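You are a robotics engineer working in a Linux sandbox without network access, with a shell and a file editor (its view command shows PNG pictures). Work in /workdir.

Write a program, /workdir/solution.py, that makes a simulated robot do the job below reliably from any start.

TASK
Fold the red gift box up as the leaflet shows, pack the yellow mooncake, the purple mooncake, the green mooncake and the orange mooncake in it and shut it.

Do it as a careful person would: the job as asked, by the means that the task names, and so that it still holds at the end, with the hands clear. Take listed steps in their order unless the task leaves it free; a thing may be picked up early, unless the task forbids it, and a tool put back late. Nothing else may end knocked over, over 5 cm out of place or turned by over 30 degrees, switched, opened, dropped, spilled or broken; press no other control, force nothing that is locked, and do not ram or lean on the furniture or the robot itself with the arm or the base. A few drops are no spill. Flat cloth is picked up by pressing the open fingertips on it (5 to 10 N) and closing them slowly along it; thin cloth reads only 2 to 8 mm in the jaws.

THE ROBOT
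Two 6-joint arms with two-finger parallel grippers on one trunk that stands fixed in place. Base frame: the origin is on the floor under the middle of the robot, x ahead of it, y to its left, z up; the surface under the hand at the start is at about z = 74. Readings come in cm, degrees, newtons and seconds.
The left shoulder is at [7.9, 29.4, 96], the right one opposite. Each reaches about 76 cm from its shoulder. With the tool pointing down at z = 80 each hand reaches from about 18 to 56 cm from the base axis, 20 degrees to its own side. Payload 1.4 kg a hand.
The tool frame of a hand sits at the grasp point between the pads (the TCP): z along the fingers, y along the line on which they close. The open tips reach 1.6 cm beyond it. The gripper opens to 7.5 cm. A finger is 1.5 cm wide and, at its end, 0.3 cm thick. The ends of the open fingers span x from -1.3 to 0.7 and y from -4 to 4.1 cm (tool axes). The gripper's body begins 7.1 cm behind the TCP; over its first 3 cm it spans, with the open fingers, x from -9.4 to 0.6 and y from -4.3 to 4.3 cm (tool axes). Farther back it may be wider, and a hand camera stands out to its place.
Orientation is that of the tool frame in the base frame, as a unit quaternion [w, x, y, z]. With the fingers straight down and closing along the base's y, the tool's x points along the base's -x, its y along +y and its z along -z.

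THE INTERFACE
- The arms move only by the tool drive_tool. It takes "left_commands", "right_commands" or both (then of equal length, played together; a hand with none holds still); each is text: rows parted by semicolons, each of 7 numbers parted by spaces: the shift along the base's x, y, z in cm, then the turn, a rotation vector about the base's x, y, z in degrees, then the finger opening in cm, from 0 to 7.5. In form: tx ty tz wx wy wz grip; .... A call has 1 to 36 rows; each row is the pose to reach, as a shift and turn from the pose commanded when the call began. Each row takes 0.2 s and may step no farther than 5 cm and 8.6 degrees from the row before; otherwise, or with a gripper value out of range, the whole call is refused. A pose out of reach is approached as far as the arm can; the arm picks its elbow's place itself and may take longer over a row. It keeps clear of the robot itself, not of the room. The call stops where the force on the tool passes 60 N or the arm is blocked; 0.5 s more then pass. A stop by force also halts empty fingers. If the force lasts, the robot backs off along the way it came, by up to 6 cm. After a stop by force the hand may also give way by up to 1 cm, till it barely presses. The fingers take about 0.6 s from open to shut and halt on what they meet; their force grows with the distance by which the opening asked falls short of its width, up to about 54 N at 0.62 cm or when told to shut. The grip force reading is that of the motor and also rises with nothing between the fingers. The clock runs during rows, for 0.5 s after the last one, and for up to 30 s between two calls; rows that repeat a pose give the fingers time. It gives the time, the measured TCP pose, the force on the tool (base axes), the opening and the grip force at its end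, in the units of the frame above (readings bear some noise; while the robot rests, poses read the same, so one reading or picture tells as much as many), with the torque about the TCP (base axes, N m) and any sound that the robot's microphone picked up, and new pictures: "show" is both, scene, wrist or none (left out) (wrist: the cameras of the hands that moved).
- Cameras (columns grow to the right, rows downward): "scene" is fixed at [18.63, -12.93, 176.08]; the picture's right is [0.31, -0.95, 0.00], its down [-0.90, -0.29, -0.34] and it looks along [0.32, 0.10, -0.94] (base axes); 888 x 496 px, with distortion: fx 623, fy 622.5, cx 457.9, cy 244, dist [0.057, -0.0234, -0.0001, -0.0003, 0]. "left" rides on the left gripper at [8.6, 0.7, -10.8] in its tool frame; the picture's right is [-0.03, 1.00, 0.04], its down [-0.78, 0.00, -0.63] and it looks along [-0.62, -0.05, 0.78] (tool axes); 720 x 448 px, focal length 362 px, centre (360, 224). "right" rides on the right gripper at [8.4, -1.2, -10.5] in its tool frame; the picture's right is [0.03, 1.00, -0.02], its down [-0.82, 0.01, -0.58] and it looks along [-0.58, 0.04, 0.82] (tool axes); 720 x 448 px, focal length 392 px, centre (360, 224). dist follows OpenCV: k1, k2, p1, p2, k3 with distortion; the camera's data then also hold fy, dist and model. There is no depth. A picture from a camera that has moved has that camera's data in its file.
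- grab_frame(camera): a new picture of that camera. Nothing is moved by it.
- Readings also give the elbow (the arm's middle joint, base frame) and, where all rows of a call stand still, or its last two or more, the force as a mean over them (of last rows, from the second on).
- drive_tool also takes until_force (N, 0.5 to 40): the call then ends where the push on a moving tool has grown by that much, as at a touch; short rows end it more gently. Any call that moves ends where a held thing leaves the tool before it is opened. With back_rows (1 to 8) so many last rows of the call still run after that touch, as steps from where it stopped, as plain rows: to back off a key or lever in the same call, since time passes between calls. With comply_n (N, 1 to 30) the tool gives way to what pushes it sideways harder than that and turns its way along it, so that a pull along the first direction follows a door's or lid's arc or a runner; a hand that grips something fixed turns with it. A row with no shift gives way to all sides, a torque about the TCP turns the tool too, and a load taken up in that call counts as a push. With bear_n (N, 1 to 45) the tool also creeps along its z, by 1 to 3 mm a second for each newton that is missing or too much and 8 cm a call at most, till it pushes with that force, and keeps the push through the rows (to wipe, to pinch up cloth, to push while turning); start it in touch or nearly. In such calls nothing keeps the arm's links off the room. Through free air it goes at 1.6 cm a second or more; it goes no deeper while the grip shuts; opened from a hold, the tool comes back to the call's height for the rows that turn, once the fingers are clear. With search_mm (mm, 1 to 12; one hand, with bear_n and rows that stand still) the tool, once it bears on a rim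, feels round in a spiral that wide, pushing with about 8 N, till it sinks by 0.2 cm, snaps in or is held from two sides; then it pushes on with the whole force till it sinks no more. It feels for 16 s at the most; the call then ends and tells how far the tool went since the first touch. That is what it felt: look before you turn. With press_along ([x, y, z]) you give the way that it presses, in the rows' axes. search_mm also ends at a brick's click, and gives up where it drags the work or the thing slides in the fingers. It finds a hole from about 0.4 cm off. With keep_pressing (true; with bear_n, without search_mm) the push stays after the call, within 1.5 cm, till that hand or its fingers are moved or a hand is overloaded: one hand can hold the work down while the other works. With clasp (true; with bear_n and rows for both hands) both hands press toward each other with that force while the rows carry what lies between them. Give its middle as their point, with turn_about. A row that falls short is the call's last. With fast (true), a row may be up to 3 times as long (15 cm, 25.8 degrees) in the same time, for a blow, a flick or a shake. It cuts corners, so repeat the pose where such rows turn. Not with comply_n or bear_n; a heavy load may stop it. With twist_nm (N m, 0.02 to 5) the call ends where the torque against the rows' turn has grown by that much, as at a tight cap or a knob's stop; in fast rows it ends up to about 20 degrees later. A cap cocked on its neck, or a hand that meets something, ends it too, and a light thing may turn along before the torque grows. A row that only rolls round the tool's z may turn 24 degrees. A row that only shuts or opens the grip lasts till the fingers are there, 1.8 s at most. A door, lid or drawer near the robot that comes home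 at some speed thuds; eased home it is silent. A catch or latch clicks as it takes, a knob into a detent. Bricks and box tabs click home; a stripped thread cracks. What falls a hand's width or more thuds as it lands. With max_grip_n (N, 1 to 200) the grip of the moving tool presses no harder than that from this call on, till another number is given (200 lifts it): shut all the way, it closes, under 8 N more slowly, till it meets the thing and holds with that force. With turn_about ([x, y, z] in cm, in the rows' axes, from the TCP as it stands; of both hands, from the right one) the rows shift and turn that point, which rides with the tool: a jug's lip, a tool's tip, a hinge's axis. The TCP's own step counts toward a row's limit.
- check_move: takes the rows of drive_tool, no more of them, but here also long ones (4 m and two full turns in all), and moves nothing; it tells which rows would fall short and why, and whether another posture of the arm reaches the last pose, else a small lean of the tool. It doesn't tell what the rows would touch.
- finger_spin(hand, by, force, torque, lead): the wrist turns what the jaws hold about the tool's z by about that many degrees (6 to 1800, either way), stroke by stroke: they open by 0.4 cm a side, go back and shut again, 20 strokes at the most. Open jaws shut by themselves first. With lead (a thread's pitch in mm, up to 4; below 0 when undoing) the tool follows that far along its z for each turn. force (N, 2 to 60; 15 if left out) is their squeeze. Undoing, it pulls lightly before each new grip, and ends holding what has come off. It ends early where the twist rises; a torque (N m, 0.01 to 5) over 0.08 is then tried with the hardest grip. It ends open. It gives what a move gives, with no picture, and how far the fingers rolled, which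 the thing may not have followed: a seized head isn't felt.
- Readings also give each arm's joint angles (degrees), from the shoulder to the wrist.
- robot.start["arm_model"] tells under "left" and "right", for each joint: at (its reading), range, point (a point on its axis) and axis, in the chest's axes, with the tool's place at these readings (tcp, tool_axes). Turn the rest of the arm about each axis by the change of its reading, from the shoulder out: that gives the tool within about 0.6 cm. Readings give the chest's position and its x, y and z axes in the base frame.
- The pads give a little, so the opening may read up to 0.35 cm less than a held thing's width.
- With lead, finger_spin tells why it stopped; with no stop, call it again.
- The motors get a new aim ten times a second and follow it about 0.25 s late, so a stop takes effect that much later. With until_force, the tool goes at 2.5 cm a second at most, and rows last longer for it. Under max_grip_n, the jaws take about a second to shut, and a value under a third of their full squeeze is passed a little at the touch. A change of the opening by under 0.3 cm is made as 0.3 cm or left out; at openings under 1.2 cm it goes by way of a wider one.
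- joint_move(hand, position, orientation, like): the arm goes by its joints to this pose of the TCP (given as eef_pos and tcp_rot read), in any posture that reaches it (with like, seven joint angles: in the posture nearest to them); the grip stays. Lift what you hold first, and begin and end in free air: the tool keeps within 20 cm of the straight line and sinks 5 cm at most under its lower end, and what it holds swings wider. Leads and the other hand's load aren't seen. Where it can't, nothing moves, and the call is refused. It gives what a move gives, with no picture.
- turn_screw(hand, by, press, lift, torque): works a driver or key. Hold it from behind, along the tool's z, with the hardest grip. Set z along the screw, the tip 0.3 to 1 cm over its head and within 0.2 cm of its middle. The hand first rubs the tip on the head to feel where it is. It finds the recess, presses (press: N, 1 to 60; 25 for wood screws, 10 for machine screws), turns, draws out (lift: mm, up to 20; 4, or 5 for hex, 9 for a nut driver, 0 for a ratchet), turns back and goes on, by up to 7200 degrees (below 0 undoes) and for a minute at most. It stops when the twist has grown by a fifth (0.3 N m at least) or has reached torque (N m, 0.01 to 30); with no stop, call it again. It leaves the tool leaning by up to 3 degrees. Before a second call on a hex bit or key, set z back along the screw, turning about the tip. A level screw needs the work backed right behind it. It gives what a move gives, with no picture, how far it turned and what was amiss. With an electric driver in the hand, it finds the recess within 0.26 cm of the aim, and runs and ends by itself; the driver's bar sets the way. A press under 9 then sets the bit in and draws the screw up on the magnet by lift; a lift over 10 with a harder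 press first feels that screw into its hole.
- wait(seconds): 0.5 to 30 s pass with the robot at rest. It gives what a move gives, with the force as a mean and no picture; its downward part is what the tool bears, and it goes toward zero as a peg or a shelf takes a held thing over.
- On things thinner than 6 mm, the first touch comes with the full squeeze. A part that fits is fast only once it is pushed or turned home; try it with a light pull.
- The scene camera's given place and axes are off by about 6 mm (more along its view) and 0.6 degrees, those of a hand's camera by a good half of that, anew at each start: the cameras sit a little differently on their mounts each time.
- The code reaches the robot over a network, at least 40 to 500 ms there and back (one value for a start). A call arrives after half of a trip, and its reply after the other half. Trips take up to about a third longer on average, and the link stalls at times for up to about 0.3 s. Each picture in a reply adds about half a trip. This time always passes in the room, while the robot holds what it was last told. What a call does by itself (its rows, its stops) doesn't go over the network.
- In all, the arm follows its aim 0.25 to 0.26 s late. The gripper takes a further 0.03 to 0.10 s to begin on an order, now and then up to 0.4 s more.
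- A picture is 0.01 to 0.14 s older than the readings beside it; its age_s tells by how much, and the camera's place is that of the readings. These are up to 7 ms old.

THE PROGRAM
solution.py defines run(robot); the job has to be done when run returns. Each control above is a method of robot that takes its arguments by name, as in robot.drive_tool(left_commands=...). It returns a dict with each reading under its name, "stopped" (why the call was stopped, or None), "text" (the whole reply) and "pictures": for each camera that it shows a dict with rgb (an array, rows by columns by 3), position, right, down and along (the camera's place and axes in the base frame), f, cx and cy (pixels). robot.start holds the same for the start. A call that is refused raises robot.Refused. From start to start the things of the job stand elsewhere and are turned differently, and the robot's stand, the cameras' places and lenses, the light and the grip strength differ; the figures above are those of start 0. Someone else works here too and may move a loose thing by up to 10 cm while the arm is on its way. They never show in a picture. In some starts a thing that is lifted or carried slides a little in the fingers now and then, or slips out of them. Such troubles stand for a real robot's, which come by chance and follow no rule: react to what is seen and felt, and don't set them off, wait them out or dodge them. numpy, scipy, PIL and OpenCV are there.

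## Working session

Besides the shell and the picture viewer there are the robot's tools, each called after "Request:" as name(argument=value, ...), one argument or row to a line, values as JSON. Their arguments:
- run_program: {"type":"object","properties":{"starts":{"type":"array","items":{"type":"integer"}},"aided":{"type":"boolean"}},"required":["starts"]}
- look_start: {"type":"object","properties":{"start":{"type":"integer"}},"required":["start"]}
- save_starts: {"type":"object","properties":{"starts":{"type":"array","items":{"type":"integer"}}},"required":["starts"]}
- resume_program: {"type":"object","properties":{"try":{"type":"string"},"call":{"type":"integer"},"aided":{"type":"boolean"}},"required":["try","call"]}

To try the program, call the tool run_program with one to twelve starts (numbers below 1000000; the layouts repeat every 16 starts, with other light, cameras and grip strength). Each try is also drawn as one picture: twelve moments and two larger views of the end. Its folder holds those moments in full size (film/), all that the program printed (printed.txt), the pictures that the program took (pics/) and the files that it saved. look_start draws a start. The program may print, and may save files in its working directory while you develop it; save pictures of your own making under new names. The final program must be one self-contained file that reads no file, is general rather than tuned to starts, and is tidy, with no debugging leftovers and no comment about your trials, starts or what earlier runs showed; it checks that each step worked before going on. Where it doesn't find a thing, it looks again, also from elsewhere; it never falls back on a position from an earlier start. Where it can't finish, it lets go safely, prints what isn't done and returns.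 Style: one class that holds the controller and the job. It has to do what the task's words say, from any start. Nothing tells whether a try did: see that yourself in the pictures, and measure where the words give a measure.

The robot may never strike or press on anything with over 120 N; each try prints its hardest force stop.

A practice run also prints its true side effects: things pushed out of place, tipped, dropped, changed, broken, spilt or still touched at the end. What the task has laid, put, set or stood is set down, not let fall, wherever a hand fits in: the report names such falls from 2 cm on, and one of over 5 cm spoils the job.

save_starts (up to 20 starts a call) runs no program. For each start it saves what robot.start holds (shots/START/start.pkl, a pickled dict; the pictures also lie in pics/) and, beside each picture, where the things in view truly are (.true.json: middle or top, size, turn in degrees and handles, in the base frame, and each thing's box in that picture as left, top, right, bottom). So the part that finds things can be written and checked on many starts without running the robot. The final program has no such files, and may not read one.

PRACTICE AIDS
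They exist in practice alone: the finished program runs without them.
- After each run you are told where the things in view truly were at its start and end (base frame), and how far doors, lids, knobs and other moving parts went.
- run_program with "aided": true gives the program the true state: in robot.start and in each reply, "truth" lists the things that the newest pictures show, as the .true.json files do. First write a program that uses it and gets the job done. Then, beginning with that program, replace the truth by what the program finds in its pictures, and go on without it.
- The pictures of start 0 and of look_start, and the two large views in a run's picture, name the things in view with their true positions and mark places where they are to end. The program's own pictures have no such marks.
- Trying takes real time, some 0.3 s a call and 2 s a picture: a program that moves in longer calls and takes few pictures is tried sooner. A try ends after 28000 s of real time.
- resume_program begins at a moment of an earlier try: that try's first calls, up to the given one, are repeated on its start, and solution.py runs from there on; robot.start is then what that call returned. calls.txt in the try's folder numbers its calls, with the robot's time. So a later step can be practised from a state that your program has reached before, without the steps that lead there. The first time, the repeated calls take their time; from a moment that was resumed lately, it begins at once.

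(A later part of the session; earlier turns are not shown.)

```bash
cd /workdir && cat sim.py | cut -c1-200 && cat t20.py | cut -c1-200 && cat st.sh && cat go.sh
```

```text
from job import *
import traceback,tr
np.set_printoptions(suppress=True,linewidth=220,precision=1)
def fm(v): return ','.join('%.1f'%x for x in v)
class R: pass
class Sim(GiftBoxJob):
    def __init__(s,place=(44,0,74,0),**ang):
        r=R();r.start=tr.start(0);s.aim=None;r.Refused=KeyError
        super().__init__(r);s.state[:4]=place;s.leaflet=np.array([80,0,74,0.]);s.warn=[];s.set(**ang)
        for h in SIDE: s.aim[h]=s.solve(h,Way((33,34,97),tool(0,15)),WORLD)
    def set(s,**ang):
        for n,i in CREASE.items():
            a=''.join(x[0] for x in n.split()) if n!='lid' else 'lid'
            if a in ang: s.state[i]=ang[a]
            if n[:4] in('left','righ') and a[1:] in ang: s.state[i]=ang[a[1:]]
    def motors(s,h): return s.aim[h] if s.aim else super().motors(h)
    def width(s,h): return s.grip[h]
    def put(s,h,way,tips=False):
        m=s.solve(h,way);s.aim[h]=m;s.grip[h]=way.grip if way.grip is not None else s.grip[h];at,ax=s.tip(h)
        c=s.clearance(h,m,s.grip[h],s.obstacles(h),0 if tips else 9)
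        return np.r_[np.linalg.norm(at-way.at),np.linalg.norm(turn_of(ax@way.axes.T)),c]
    def gaps(s,h,skip=2.0):
        "gap of the hand (without the last cm of the fingers) to each panel"
        b=s.body(h);tip,ax=true_links(s.state,h,s.aim[h])[3];b=b[(b[:,:3]-tip)@ax[:,2]<-skip]
        T,S=panel_frames(s.state);o={}
        for i,n in enumerate(NAMES):
            l=(b[:,:3]-S[i])@T[i];out=np.maximum((BOUNDS[i,:,:2]@l[:,:2].T-BOUNDS[i,:,2:]).max(0),0)
            o[n]=(np.hypot(out,l[:,2]-.15)-.15-b[:,3]).min()
        return o
    def near(s,h,lim=.3,skip=2.0): return ' '.join('%s:%.1f'%(''.join(x[0] for x in n.split()),g) for n,g in s.gaps(h,skip).items() if g<lim)
    def solve(s,h,way,place=None):
        m=super().solve(h,way,place);at,ax=s.tip(h,m,place)
        s.miss=np.maximum(getattr(s,'miss',0),[np.linalg.norm(at-way.at),np.linalg.norm(turn_of(ax@way.axes.T))]);return m
    def play(s,h,rows,**k):
        who='>'.join(f.name for f in traceback.extract_stack() if f.name not in('play','move','<module>','<lambda>','attempt'))
        ob=s.obstacles(h);c=np.min([s.clearance(h,m,g,ob,0 if who.endswith('travel') else 9) for m,g,_ in rows[::2]+rows[-1:]],0)
        w=' '.join('%s:%.1f'%(n,v) for n,v in zip(('arm','card','table','trunk','leaf'),c) if v<(.3 if n!='card' or who.endswith('travel') else -9))
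        if s.miss[0]>.3 or s.miss[1]>5: w+=' miss %.1fcm %.0fdeg'%tuple(s.miss)
        if getattr(s,'watch',None) and not who.endswith('travel'):
            o={}
            for r in rows:
                s.aim[h],s.grip[h]=r[:2]
                for n,g in s.gaps(h).items(): o[n]=min(g,o.get(n,9))
            w+=''.join(' %s:%.1f'%(''.join(x[0] for x in n.split()),g) for n,g in o.items() if g<1.2 and re.search(s.watch,n))
        if w: s.warn.append('%s %s %s'%(who,h[0],w))
        s.miss=np.zeros(2);s.aim[h],s.grip[h],s.push[h]=rows[-1]
    def room(s,*a,**k):
        m=getattr(s,'miss',np.zeros(2));r=super().room(*a,**k);s.miss=m;return r
    def bench(s,*a):
        r=super().bench(*a);s.miss=np.zeros(2);s.__dict__.setdefault('B',[]).append(r[[0,1,3]].astype(int).tolist());return r
    def settle(s,h): pass
    def view(s,*a): pass
    def observe(s,*a,**k): s.doubt=np.diag(np.minimum(np.diag(s.doubt),1));return .9
    def dwell(s,*a): s.clicks=1
from t23 import *
def one(i):
    T=tr.truth(i);b=T['red gift box'];s=Sim((*b['centre'][:2],b['centre'][2]-.15,wrap(b['yaw']+90)))
    s.leaflet=pickle.load(open('leaf.pkl','rb'))[i];s.leaflet[2]=s.state[2]
    s.table_front=s.on_table(s.obstacles('left')[0].data)[:,0].min()+2
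    o='%d '%i
    try: s.fold_end_walls();s.fold_ears();s.fold_side_walls();s.fold_lid_flaps();s.close_box()
    except Unfinished as e: o+='EXC %s '%e
    if len(sys.argv)==2: print(s.state[:4],[w for w in s.warn if "leaf" in w])
    return o+str(s.B)+summary(s)
for l in Pool(2).map(one,list(map(int,sys.argv[1:])) or range(16),1): print(l[:400])
S1="s.survey();s.make_room()";S2="s.fold_end_walls()";S3="s.fold_ears()";S4="s.fold_side_walls()";S5="s.pack_cakes()";S6="s.fold_lid_flaps()";S7="s.close_box()"
# usage: go.sh "step;step" [try call]
cd /workdir; sh build.sh; python3 -c "import job" || exit 1
R=None; [ -n "$2" ] && R="('$2',$3)"
cat > solution.py <<EOT
import sys; sys.path.insert(0,'/workdir')
from dev import *
def run(robot): Dev(robot).go("""$1""".split(';'),$R)
EOT
```

```bash
cd /workdir && cat src/f_main.py
```

```text
    # ------------------------------------------------------------------------ the job

    def until(self, aim, done, action, tries=3):
        """Repeats an action until its aim is met; after a mishap the hands let go and the box is found anew."""
        for _ in range(tries):
            if done():
                return
            try:
                action()
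            except Unfinished as trouble:
                print(f'Trying again to {aim}, as {trouble}.')
                self.clear_hands()
                self.refind()
                self.inspect(self.first, 'back wall')
        if not done():
            raise Unfinished(f'I could not {aim}')

    def clear_hands(self):
        for hand in SIDE:
            if hand in self.carried:
                self.put(hand, *self.carried[hand][1:], 4)
            if hand not in self.idle:
                self.let_go(hand)
        for hand in SIDE:
            self.park(hand)

    def release(self):
        for hand in list(self.holding):
            self.let_go(hand)

    def bend(self, panel, least, action):
        self.until('fold the ' + panel, lambda: self.angle(panel) > least, action)

    def bench(self, depth=19):
        """The place for the box at which both hands reach all round it, with so much room before the leaflet."""
        def cost(place):
            corners = self.on_table(place[:3] + spots @ turn(Z * place[3])[:, :2].T)[:, 0]
            return (np.sum(((place - (44, 0, place[2], 0)) / (2, 5, 1, 7)) ** 2) + np.linalg.norm(place[:2] - self.state[:2]) / 5
                    + max(0, self.table_front - 2 - corners.min()) ** 2 / 4 + max(0, corners.max()) ** 2 * 2)

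        def cramp(place):
            gaps = [self.clearance(hand, self.solve(hand, way, place), 0, obstacles)[-1] for hand in SIDE for way in behind]
            return cost(place) + (depth < 30) * max(0, .5 - min(gaps)) ** 2

        spots = np.array([(x, k * y) for x, y in ((-8, 10), (depth, 10)) for k in (1, -1)]
                         + [(-2, 24 * k) for hand, k in SIDE.items() if self.angle(hand + ' inner wall') < 10])
        behind = Way(np.array([11, 17.2, 2]), tool(0, 0, 55)), Way(np.array([11, 13, 2]), tool(0, 0, 55))
        obstacles = self.obstacles('left')
        places = [np.array([x, y, self.state[2], heading]) for x in range(32, 49) for y in range(-12, 13, 2)
                  for heading in range(-15, 16, 3)]
        return min(sorted(places, key=cost)[:400], key=cramp)

    def bring_to(self, place, slide, hand, slack=1):
        self.until('slide the box into reach', lambda: (np.abs(self.state[:4] - place) / slack < (2, 3, 9, 7)).all(),
                   lambda: slide(hand, place))

    def make_room(self):
        for name in CAKE_HUES:
            self.locate(name)
        boxes = self.state[:4].copy(), self.bench()
        for name in sorted(self.cakes, key=lambda name: -self.clear_by(self.cakes[name], boxes)):
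            self.set_aside(name, boxes)

    def fold_end_walls(self):
        self.expect()
        self.inspect(self.nearer_hand(self.state), 'back wall')
        if max(map(self.wing_room, SIDE)) < 4:
            place = self.bench(32)
            hand = max(SIDE, key=lambda hand: self.side_room(hand, place))
            self.bring_to(place, self.drag_blank, hand, 2)
        hand = self.first = max(SIDE, key=self.wing_room)
        self.bend('back wall', 25, lambda: self.lift_back_wall(hand))
        self.bring_to(self.bench(26), self.slide_blank, hand)
        self.bend('back wall', 50, lambda: self.push_back_wall(hand))
        wing = hand + ' lid wing'
        self.until('straighten the ' + wing, lambda: self.angle(wing) < 15, lambda: self.twist(hand, wing, -15))
        self.bring_to(self.bench(), self.slide_blank, hand)
        self.bend('front wall', 66, lambda: self.push_front_wall('left'))

    def side_room(self, hand, place):
        obstacles = self.obstacles(hand)[0], np.zeros((1, 4))
        return sum(self.room(hand, self.on_side_flap(37, 3.6, 4), obstacles, 9, at) for at in (None, place))

    def wing_room(self, hand):
        obstacles = self.obstacles(hand)[0], np.array([[0, 0, 0, 0]])
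        ways = [Way(np.array([20, 11, 0]), tool(0, 28, inward), 7) for inward in (5, -48)]
        ways += [self.on_wing(78 * t, 42, 1.8, 0, 95 * t) for t in (0, .5, 1)]
        return sum(self.room(hand, way, obstacles, 9) for way in ways)

    def fold_ears(self):
        for hand in SIDE:
            self.bend_side_flap(hand)
        self.bring_to(self.bench(), self.slide_tray, self.first)
        for hand in (OTHER[self.first], self.first):
            for wall in END:
                self.bend(f'{hand} {wall} ear', 75, lambda: self.fold_ear(hand, wall))

    def fold_side_walls(self):
        for hand in (self.first, OTHER[self.first]):
            self.until(f'lock the {hand} wall', lambda: hand + ' inner wall' in self.locked, lambda: self.fold_side(hand))
        self.let_go(self.first)
        self.slide_box(hand, self.bench())
        self.release()
        self.expect({'lid': 0}, spread=5)
        self.inspect(self.first, 'lid')

    def fold_side(self, hand):
        helper, wall = OTHER[hand], hand + ' outer wall'
        self.expect()
        self.inspect(hand, wall)
        self.bend(wall, 35, lambda: self.raise_side(hand))
        if hand == self.first:
            self.release()
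        self.steady(hand, self.hold_wall if self.locked else self.hold_ear, wall)
        self.roll_side(hand)
        if hand == self.first:
            self.let_go(helper)
            self.expect({'back wall': 83}, 1, 3)
            self.inspect(helper, 'front wall')
            self.hold_front(helper, 0)
        self.latch(hand)
        if hand == self.first:
            self.let_go(helper)
            self.move(hand, Way(push=-18 * Z))

    def latch(self, hand):
        if not self.seat_tabs(hand):
            self.let_go(hand, 7.5)
            self.move(hand, Way(self.tip(hand)[0] + 5 * Z))
            self.expect({f'{hand} {name}': angle for name, angle in zip(SIDE_WALL, (52, 36, 70))})
            raise Unfinished(f'the tabs of the {hand} wall did not click')
        angles = dict(zip([f'{hand} {name}' for name in (*SIDE_WALL, 'front ear', 'back ear')] + ['front wall'],
                          (89.6, 87, 93, 89.6, 89.6, 88)))
        self.locked |= set(angles)
        self.expect(angles, 1, 1)

    def pack_cakes(self):
        for end, side in ((1, 1), (1, -1), (-1, 1), (-1, -1)):
            name = max((name for name in CAKE_HUES if name not in self.packed),
                       key=lambda name: side * np.sign(self.cakes[name][1]) * 50 + end * self.cakes[name][0])
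            self.until(f'pack the {name} mooncake', lambda: name in self.packed, lambda: self.pack(name, end, side), 5)

    def fold_lid_flaps(self):
        self.bend('tuck flap', 48, lambda: self.twist('left', 'tuck flap', 116))
        for hand in SIDE:
            self.bend(hand + ' lid wing', 86, lambda: self.fold_wing(hand))
        self.release()

    def close_box(self):
        self.bend('lid', 75, lambda: self.shut_lid('left'))
        self.release()

    def run(self):
        steps = {'find the blank': self.survey, 'find the mooncakes and make room': self.make_room,
                 'stand the front and back walls up': self.fold_end_walls, 'turn the ears in': self.fold_ears,
                 'roll the side walls over': self.fold_side_walls, 'pack the mooncakes': self.pack_cakes,
                 'fold the wings and the tuck': self.fold_lid_flaps, 'shut the lid': self.close_box}
        try:
            for aim, step in list(steps.items()):
                step()
                del steps[aim]
        except (Unfinished, self.robot.Refused) as trouble:
            print(f'Stopped, as {trouble}. Not done: {"; ".join(steps)}.')
        self.clear_hands()


def run(robot):
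    GiftBoxJob(robot).run()
```

```bash
cd /workdir && cat src/c_move.py
```

```text
    # ------------------------------------------------------------------------ moving

    def frame(self, hand, place=None):
        """Origin and axes in which a hand's waypoints are given; the right hand's are mirrored."""
        place = self.state if place is None else place
        return np.array(place[:3]), turn(Z * place[3]) * (1, SIDE[hand], 1)

    def tip(self, hand, motors=None, place=None):
        """Where the fingertips are, in the terms of the hand's waypoints."""
        origin, frame = self.frame(hand, place)
        at, axes = true_links(self.state, hand, self.motors(hand) if motors is None else motors)[3]
        return frame.T @ (at - origin), frame.T @ axes * (1, SIDE[hand], 1)

    def solve(self, hand, way, place=None):
        """The motor angles that truly bring the fingertips to a waypoint."""
        origin, frame = self.frame(hand, place)
        error, foot = self.state[ARM[hand]], shoulder(hand)
        base = turn(error[3:6])
        at = foot + base.T @ (origin + frame @ way.at - foot - error[:3])
        axes = base.T @ (frame @ way.axes * (1, SIDE[hand], 1)) @ turn(-error[12:])
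        return solve_arm(hand, at, axes, error[6:12])

    def clearance(self, hand, motors, grip, obstacles, bare=0):
        """The arm's gaps to the cakes and the other arm, the box, the table, the trunk, the leaflet and the walls.

        The last `bare` cm of the fingers may touch the box and the table."""
        card, spheres = obstacles
        body = self.body(hand, motors, grip)
        at, radius = body[:, :3], body[:, 3]
        counts = np.r_[np.tile(-FINGER[:, 2] > bare, 2), np.ones(len(body) - 2 * len(FINGER), bool)]
        x, y, z = ((at - self.leaflet[:3]) @ turn(Z * self.leaflet[3])).T
        stand = np.c_[z * sin(LEAFLET_LEAN) - x * cos(LEAFLET_LEAN), np.abs(y) - LEAFLET_HALF,
                      z - LEAFLET_LENGTH * cos(LEAFLET_LEAN)] - 1
        gaps = [(cdist(at, spheres[:, :3]) - spheres[:, 3]).min(1) - radius,
                (card.query(at, distance_upper_bound=12)[0] - radius - CARD)[counts],
                (at[:, 2] - radius - self.state[2])[counts]]
        for outside in (np.maximum(TRUNK[0] - at, at - TRUNK[1]), stand):
            gaps.append(np.linalg.norm(np.maximum(outside, 0), axis=1) + np.minimum(outside.max(1), 0) - radius)
        gaps[3] = np.r_[gaps[3], (np.linalg.norm(at - shoulder(hand) + 2 * Z, axis=1) - radius - 7)[:-len(UPPER_LINK)]]
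        gaps[4] = np.r_[gaps[4], TABLE_HALF - np.abs(y) - radius]
        return np.array([gap.min() for gap in gaps])

    def bent(self, angles):
        """The estimate with some creases at other angles."""
        state = self.state.copy()
        for name, angle in (angles or {}).items():
            state[CREASE[name]] = angle
        return state

    def obstacles(self, hand, angles=None):
        turns, shifts = panel_frames(self.bent(angles))
        card = np.einsum('pij,pj->pi', turns[FACES[0], :, :2], FACES[1]) + shifts[FACES[0]]
        return cKDTree(card), np.vstack([self.body(OTHER[hand]), self.cake_spheres()])

    def room(self, hand, way, obstacles, bare=0, place=None):
        """How freely a hand takes a pose: its least gap, less what it misses the pose by."""
        motors = self.solve(hand, way, place)
        at, axes = self.tip(hand, motors, place)
        miss = 3 * np.linalg.norm(at - way.at) + np.linalg.norm(turn_of(axes @ way.axes.T)) / 5
        gap = min(self.clearance(hand, motors, way.grip, obstacles, bare).min(), 2)
        if way.push is not None:
            asked = motors + self.give(hand, motors, self.frame(hand, place)[1] @ way.push)
            gap = min(gap, self.clearance(hand, asked, way.grip, obstacles)[3])
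        return gap - miss

    def roomiest(self, hand, ways, bare=0, place=None, angles=None):
        """The first of the poses that leave the most room."""
        obstacles = self.obstacles(hand, angles)
        return max(ways, key=lambda way: round(self.room(hand, way, obstacles, bare, place), 1))

    def give(self, hand, motors, push):
        """How far the soft joints give under a push."""
        arm = links(hand, motors)[3][1] @ self.contact[hand]
        return np.degrees(jacobian(hand, motors).T @ np.r_[push + .6 * Z, np.cross(arm, push * Z)] / 100 / STIFFNESS)

    def command(self, hand, motors, push):
        """The pose to ask for: beyond the wanted one by what the joints stick, sag and give."""
        friction = np.array([.3, .3 + .024 * np.linalg.norm(jacobian(hand, motors)[:2, 0]), .9, 1.05, .85, 1])
        aim = motors + friction * self.drag[hand] + self.give(hand, motors, push) + self.trim[hand]
        tip, axes = links(hand, np.clip(aim, LOWEST - 2, HIGHEST + 2))[3]
        return tip - TCP_TO_TIP * axes[:, 2], axes

    def drive(self, hand, poses, **options):
        """One call through as many of the poses as it takes; tells how many are done and why it ended early."""
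        origin, axes = self.commanded[hand]
        path, (at, spin) = [], self.commanded[hand]
        for i, (goal, goal_spin, grip) in enumerate(poses[:36]):
            shift, swing = goal - at, turn_of(goal_spin @ spin.T)
            count = 1 + int(max(np.linalg.norm(shift) / 4.8, np.linalg.norm(swing) / 8.4))
            path += [(at + shift * t, turn(swing * t) @ spin, grip, int(i + t)) for t in np.arange(1, count + 1) / count]
            at, spin = goal, goal_spin
        path = path[:36]
        text = ';'.join(' '.join(f'{number:.3f}' for number in (*(at - origin), *turn_of(spin @ axes.T), grip))
                        for at, spin, grip, _ in path)
        self.take(self.robot.drive_tool(**{hand + '_commands': text}, **options))
        why = self.reading['stopped'] or ''.join(self.reading[key] for key in self.reading if 'out of reach' in key)
        if not why:
            self.commanded[hand] = path[-1][:2]
            return path[-1][3], ''
        for halted in SIDE if self.reading['stopped'] else [hand]:
            self.commanded[halted] = self.read_tcp(halted)
            self.adrift.add(halted)
        row = re.search(r'row (\d+)', why)
        return path[min(int(row[1]), len(path)) - 1][3] if row else 0, why

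    def play(self, hand, rows, **options):
        """Drives a hand through rows of motor angles, opening and push (base axes)."""
        poses = []
        for motors, grip, push in rows:
            self.drag[hand] = np.clip(self.drag[hand] + (motors - self.aim[hand]) / .4, -1, 1)
            self.aim[hand], self.grip[hand], self.push[hand] = motors, grip, push
            poses.append((*self.command(hand, motors, push), np.clip(grip, 0, 7.5)))
        stops = 0
        while poses:
            done, why = self.drive(hand, poses, **options)
            poses, stops = poses[done:], stops + bool(why)
            if stops > 3 or (self.reading['stopped'] and 'left the tool' not in why):
                self.aim[hand], self.push[hand] = self.motors(hand), np.zeros(3)
                raise Unfinished(f'the {hand} hand was stopped: {why}')
            if self.reading['stopped']:
                other = OTHER[hand]
                self.drive(other, [(*self.command(other, self.aim[other], self.push[other]), self.grip[other])])

    def settle(self, hand):
        """Takes up, in free air, what the joints have stayed off their aim."""
        for _ in range(4):
            miss = self.aim[hand] - self.motors(hand)
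            if np.linalg.norm(jacobian(hand, self.aim[hand])[:3] @ np.radians(miss)) < .12:
                break
            drag = np.where(np.abs(miss) > .12, np.sign(miss), self.drag[hand])
            self.trim[hand] += np.clip(miss, -1, 1) * np.where(drag * self.drag[hand] > .6, .6, -.4)
            self.drag[hand] = np.where(drag * self.drag[hand] > .6, self.drag[hand], .8 * drag)
            self.play(hand, [(self.aim[hand], self.grip[hand], self.push[hand])])

    def regain(self, hand):
        """After a stop the robot's commanded pose is unknown; a move by the joints sets it anew."""
        at, axes = self.command(hand, self.aim[hand], np.zeros(3))
        x, y, z, w = Rotation.from_matrix(axes).as_quat()
        try:
            self.take(self.robot.joint_move(hand=hand, position=at.tolist(), orientation=[w, x, y, z],
                                            like=self.reading[hand + '_joint angles']))
        except self.robot.Refused:
            return
        self.commanded[hand] = at, axes
        self.adrift.discard(hand)

    def rows(self, hand, ways, speed=1.5, place=None):
        """Rows along straight lines through the waypoints, at `speed` cm a row."""
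        frame = self.frame(hand, place)[1]
        last = Way(*self.tip(hand, self.aim[hand], place), self.grip[hand], frame.T @ self.push[hand])
        rows = []
        for way in ways:
            way = Way(*(old if new is None else np.asarray(new, float) for old, new in zip(last, way)))
            shift, spin, gain = way.at - last.at, turn_of(way.axes @ last.axes.T), way.push - last.push
            count = 1 + int(max(np.linalg.norm(shift) / speed, np.linalg.norm(spin) / 6,
                                np.linalg.norm(gain) / 3, abs(way.grip - last.grip) / 2 / speed))
            for t in np.arange(1, count + 1) / count:
                motors = self.solve(hand, Way(last.at + shift * t, turn(spin * t) @ last.axes), place)
                rows.append((motors, last.grip + (way.grip - last.grip) * t, frame @ (last.push + gain * t)))
            last = way
        return rows

    def move(self, hand, *ways, speed=1.5, place=None, **options):
        self.play(hand, self.rows(hand, ways, speed, place), **options)

    def follow(self, hand, ways):
        """Pushes card along the waypoints, step by step, and harder by as much as the fingertips lag."""
        extra = 0
        for way in ways:
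            along = way.push / (np.linalg.norm(way.push) + 1e-9)
            self.move(hand, way._replace(push=way.push + extra * along), speed=.7)
            slope = jacobian(hand, self.aim[hand])[:3].T @ self.frame(hand)[1] @ along
            lag = (self.tip(hand, self.aim[hand])[0] - self.tip(hand)[0]) @ along
            extra = np.clip(extra + .8 * lag / max(.3, (slope ** 2 / STIFFNESS).sum() / 100), -2, 5)

    def steer(self, hand, ways):
        """Like `follow`, for card that gives way in any direction."""
        extra = np.zeros(3)
        for way in ways:
            self.move(hand, way._replace(push=way.push + extra), speed=.7)
            slope = jacobian(hand, self.aim[hand])[:3].T @ self.frame(hand)[1]
            lag = self.tip(hand, self.aim[hand])[0] - self.tip(hand)[0]
            extra += .8 * np.linalg.solve(slope.T / STIFFNESS @ slope / 100 + .2 * np.eye(3), lag)
            extra /= max(1, np.linalg.norm(extra) / 4)

    @staticmethod
    def sweep(hand, stops):
        """Evenly spaced motor angles through the stops."""
        path = []
        for a, b in zip(stops, stops[1:]):
            rate = jacobian(hand, (a + b) / 2) @ np.radians(b - a)
            count = 1 + int(max(np.linalg.norm(rate[:3]) / 2.5, np.degrees(np.linalg.norm(rate[3:])) / 7,
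                                np.abs(b - a).max() / 8))
            path += list(np.linspace(a, b, count + 1)[1:])
        return path

    def route(self, hand, goal, grip):
        """Motor angles through free air to the goal, and the least gaps once the hand is under way."""
        obstacles = self.obstacles(hand)
        ends, grips = (self.aim[hand], goal), (self.grip[hand], grip)
        poses = [links(hand, end)[3] for end in ends]
        wanted = [min(2, self.clearance(hand, *end, obstacles).min()) for end in zip(ends, grips)]
        chance = np.random.default_rng(0)
        best = None
        for attempt in range(60):
            lift = Z * (2 + attempt % 5 * 4) + chance.normal(size=(2, 3)) * min(attempt // 5 * 2, 7)
            vias = [solve_arm(hand, at + by, axes) for (at, axes), by in zip(poses, lift)] if attempt else []
            path = self.sweep(hand, [ends[0], *vias, ends[1]])
            path = [(motors, grips[2 * i + 2 > len(path)]) for i, motors in enumerate(path)]
            gaps = np.array([self.clearance(hand, *row, obstacles) for row in path])
            steps = np.arange(len(path))
            short = np.minimum(2, np.minimum(wanted[0] + .3 * steps, wanted[1] + .3 * steps[::-1])) - gaps.min(1)
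            cost = (np.maximum(short, 0) ** 2).sum() + .02 * len(path)
            if best is None or cost < best[0]:
                best = cost, path, gaps[len(path) // 3:].min(0)
            if short.max() < .3:
                break
        return best[1:]

    def travel(self, hand, way, place=None):
        """Brings the hand to a waypoint, round whatever stands between; an idle other hand makes way."""
        if hand in self.holding:
            self.let_go(hand)
        grip, goal = self.grip[hand] if way.grip is None else way.grip, self.solve(hand, way, place)
        self.idle.discard(hand)
        path, gaps = self.route(hand, goal, grip)
        other = self.body(OTHER[hand])
        near = min((cdist(body[:, :3], other[:, :3]) - body[:, 3:] - other[:, 3]).min()
                   for body in (self.body(hand, *row) for row in path[len(path) // 3:]))
        if near < 4 and OTHER[hand] in self.idle:
            self.park(OTHER[hand])
            path, gaps = self.route(hand, goal, grip)
        if gaps[[0, 2, 3]].min() < -1:
            raise Unfinished(f'the {hand} hand has no free way')
        self.trim[hand], self.contact[hand] = np.zeros(6), np.zeros(3)
        self.play(hand, [(*row, np.zeros(3)) for row in path])
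        if hand in self.adrift:
            self.regain(hand)
```

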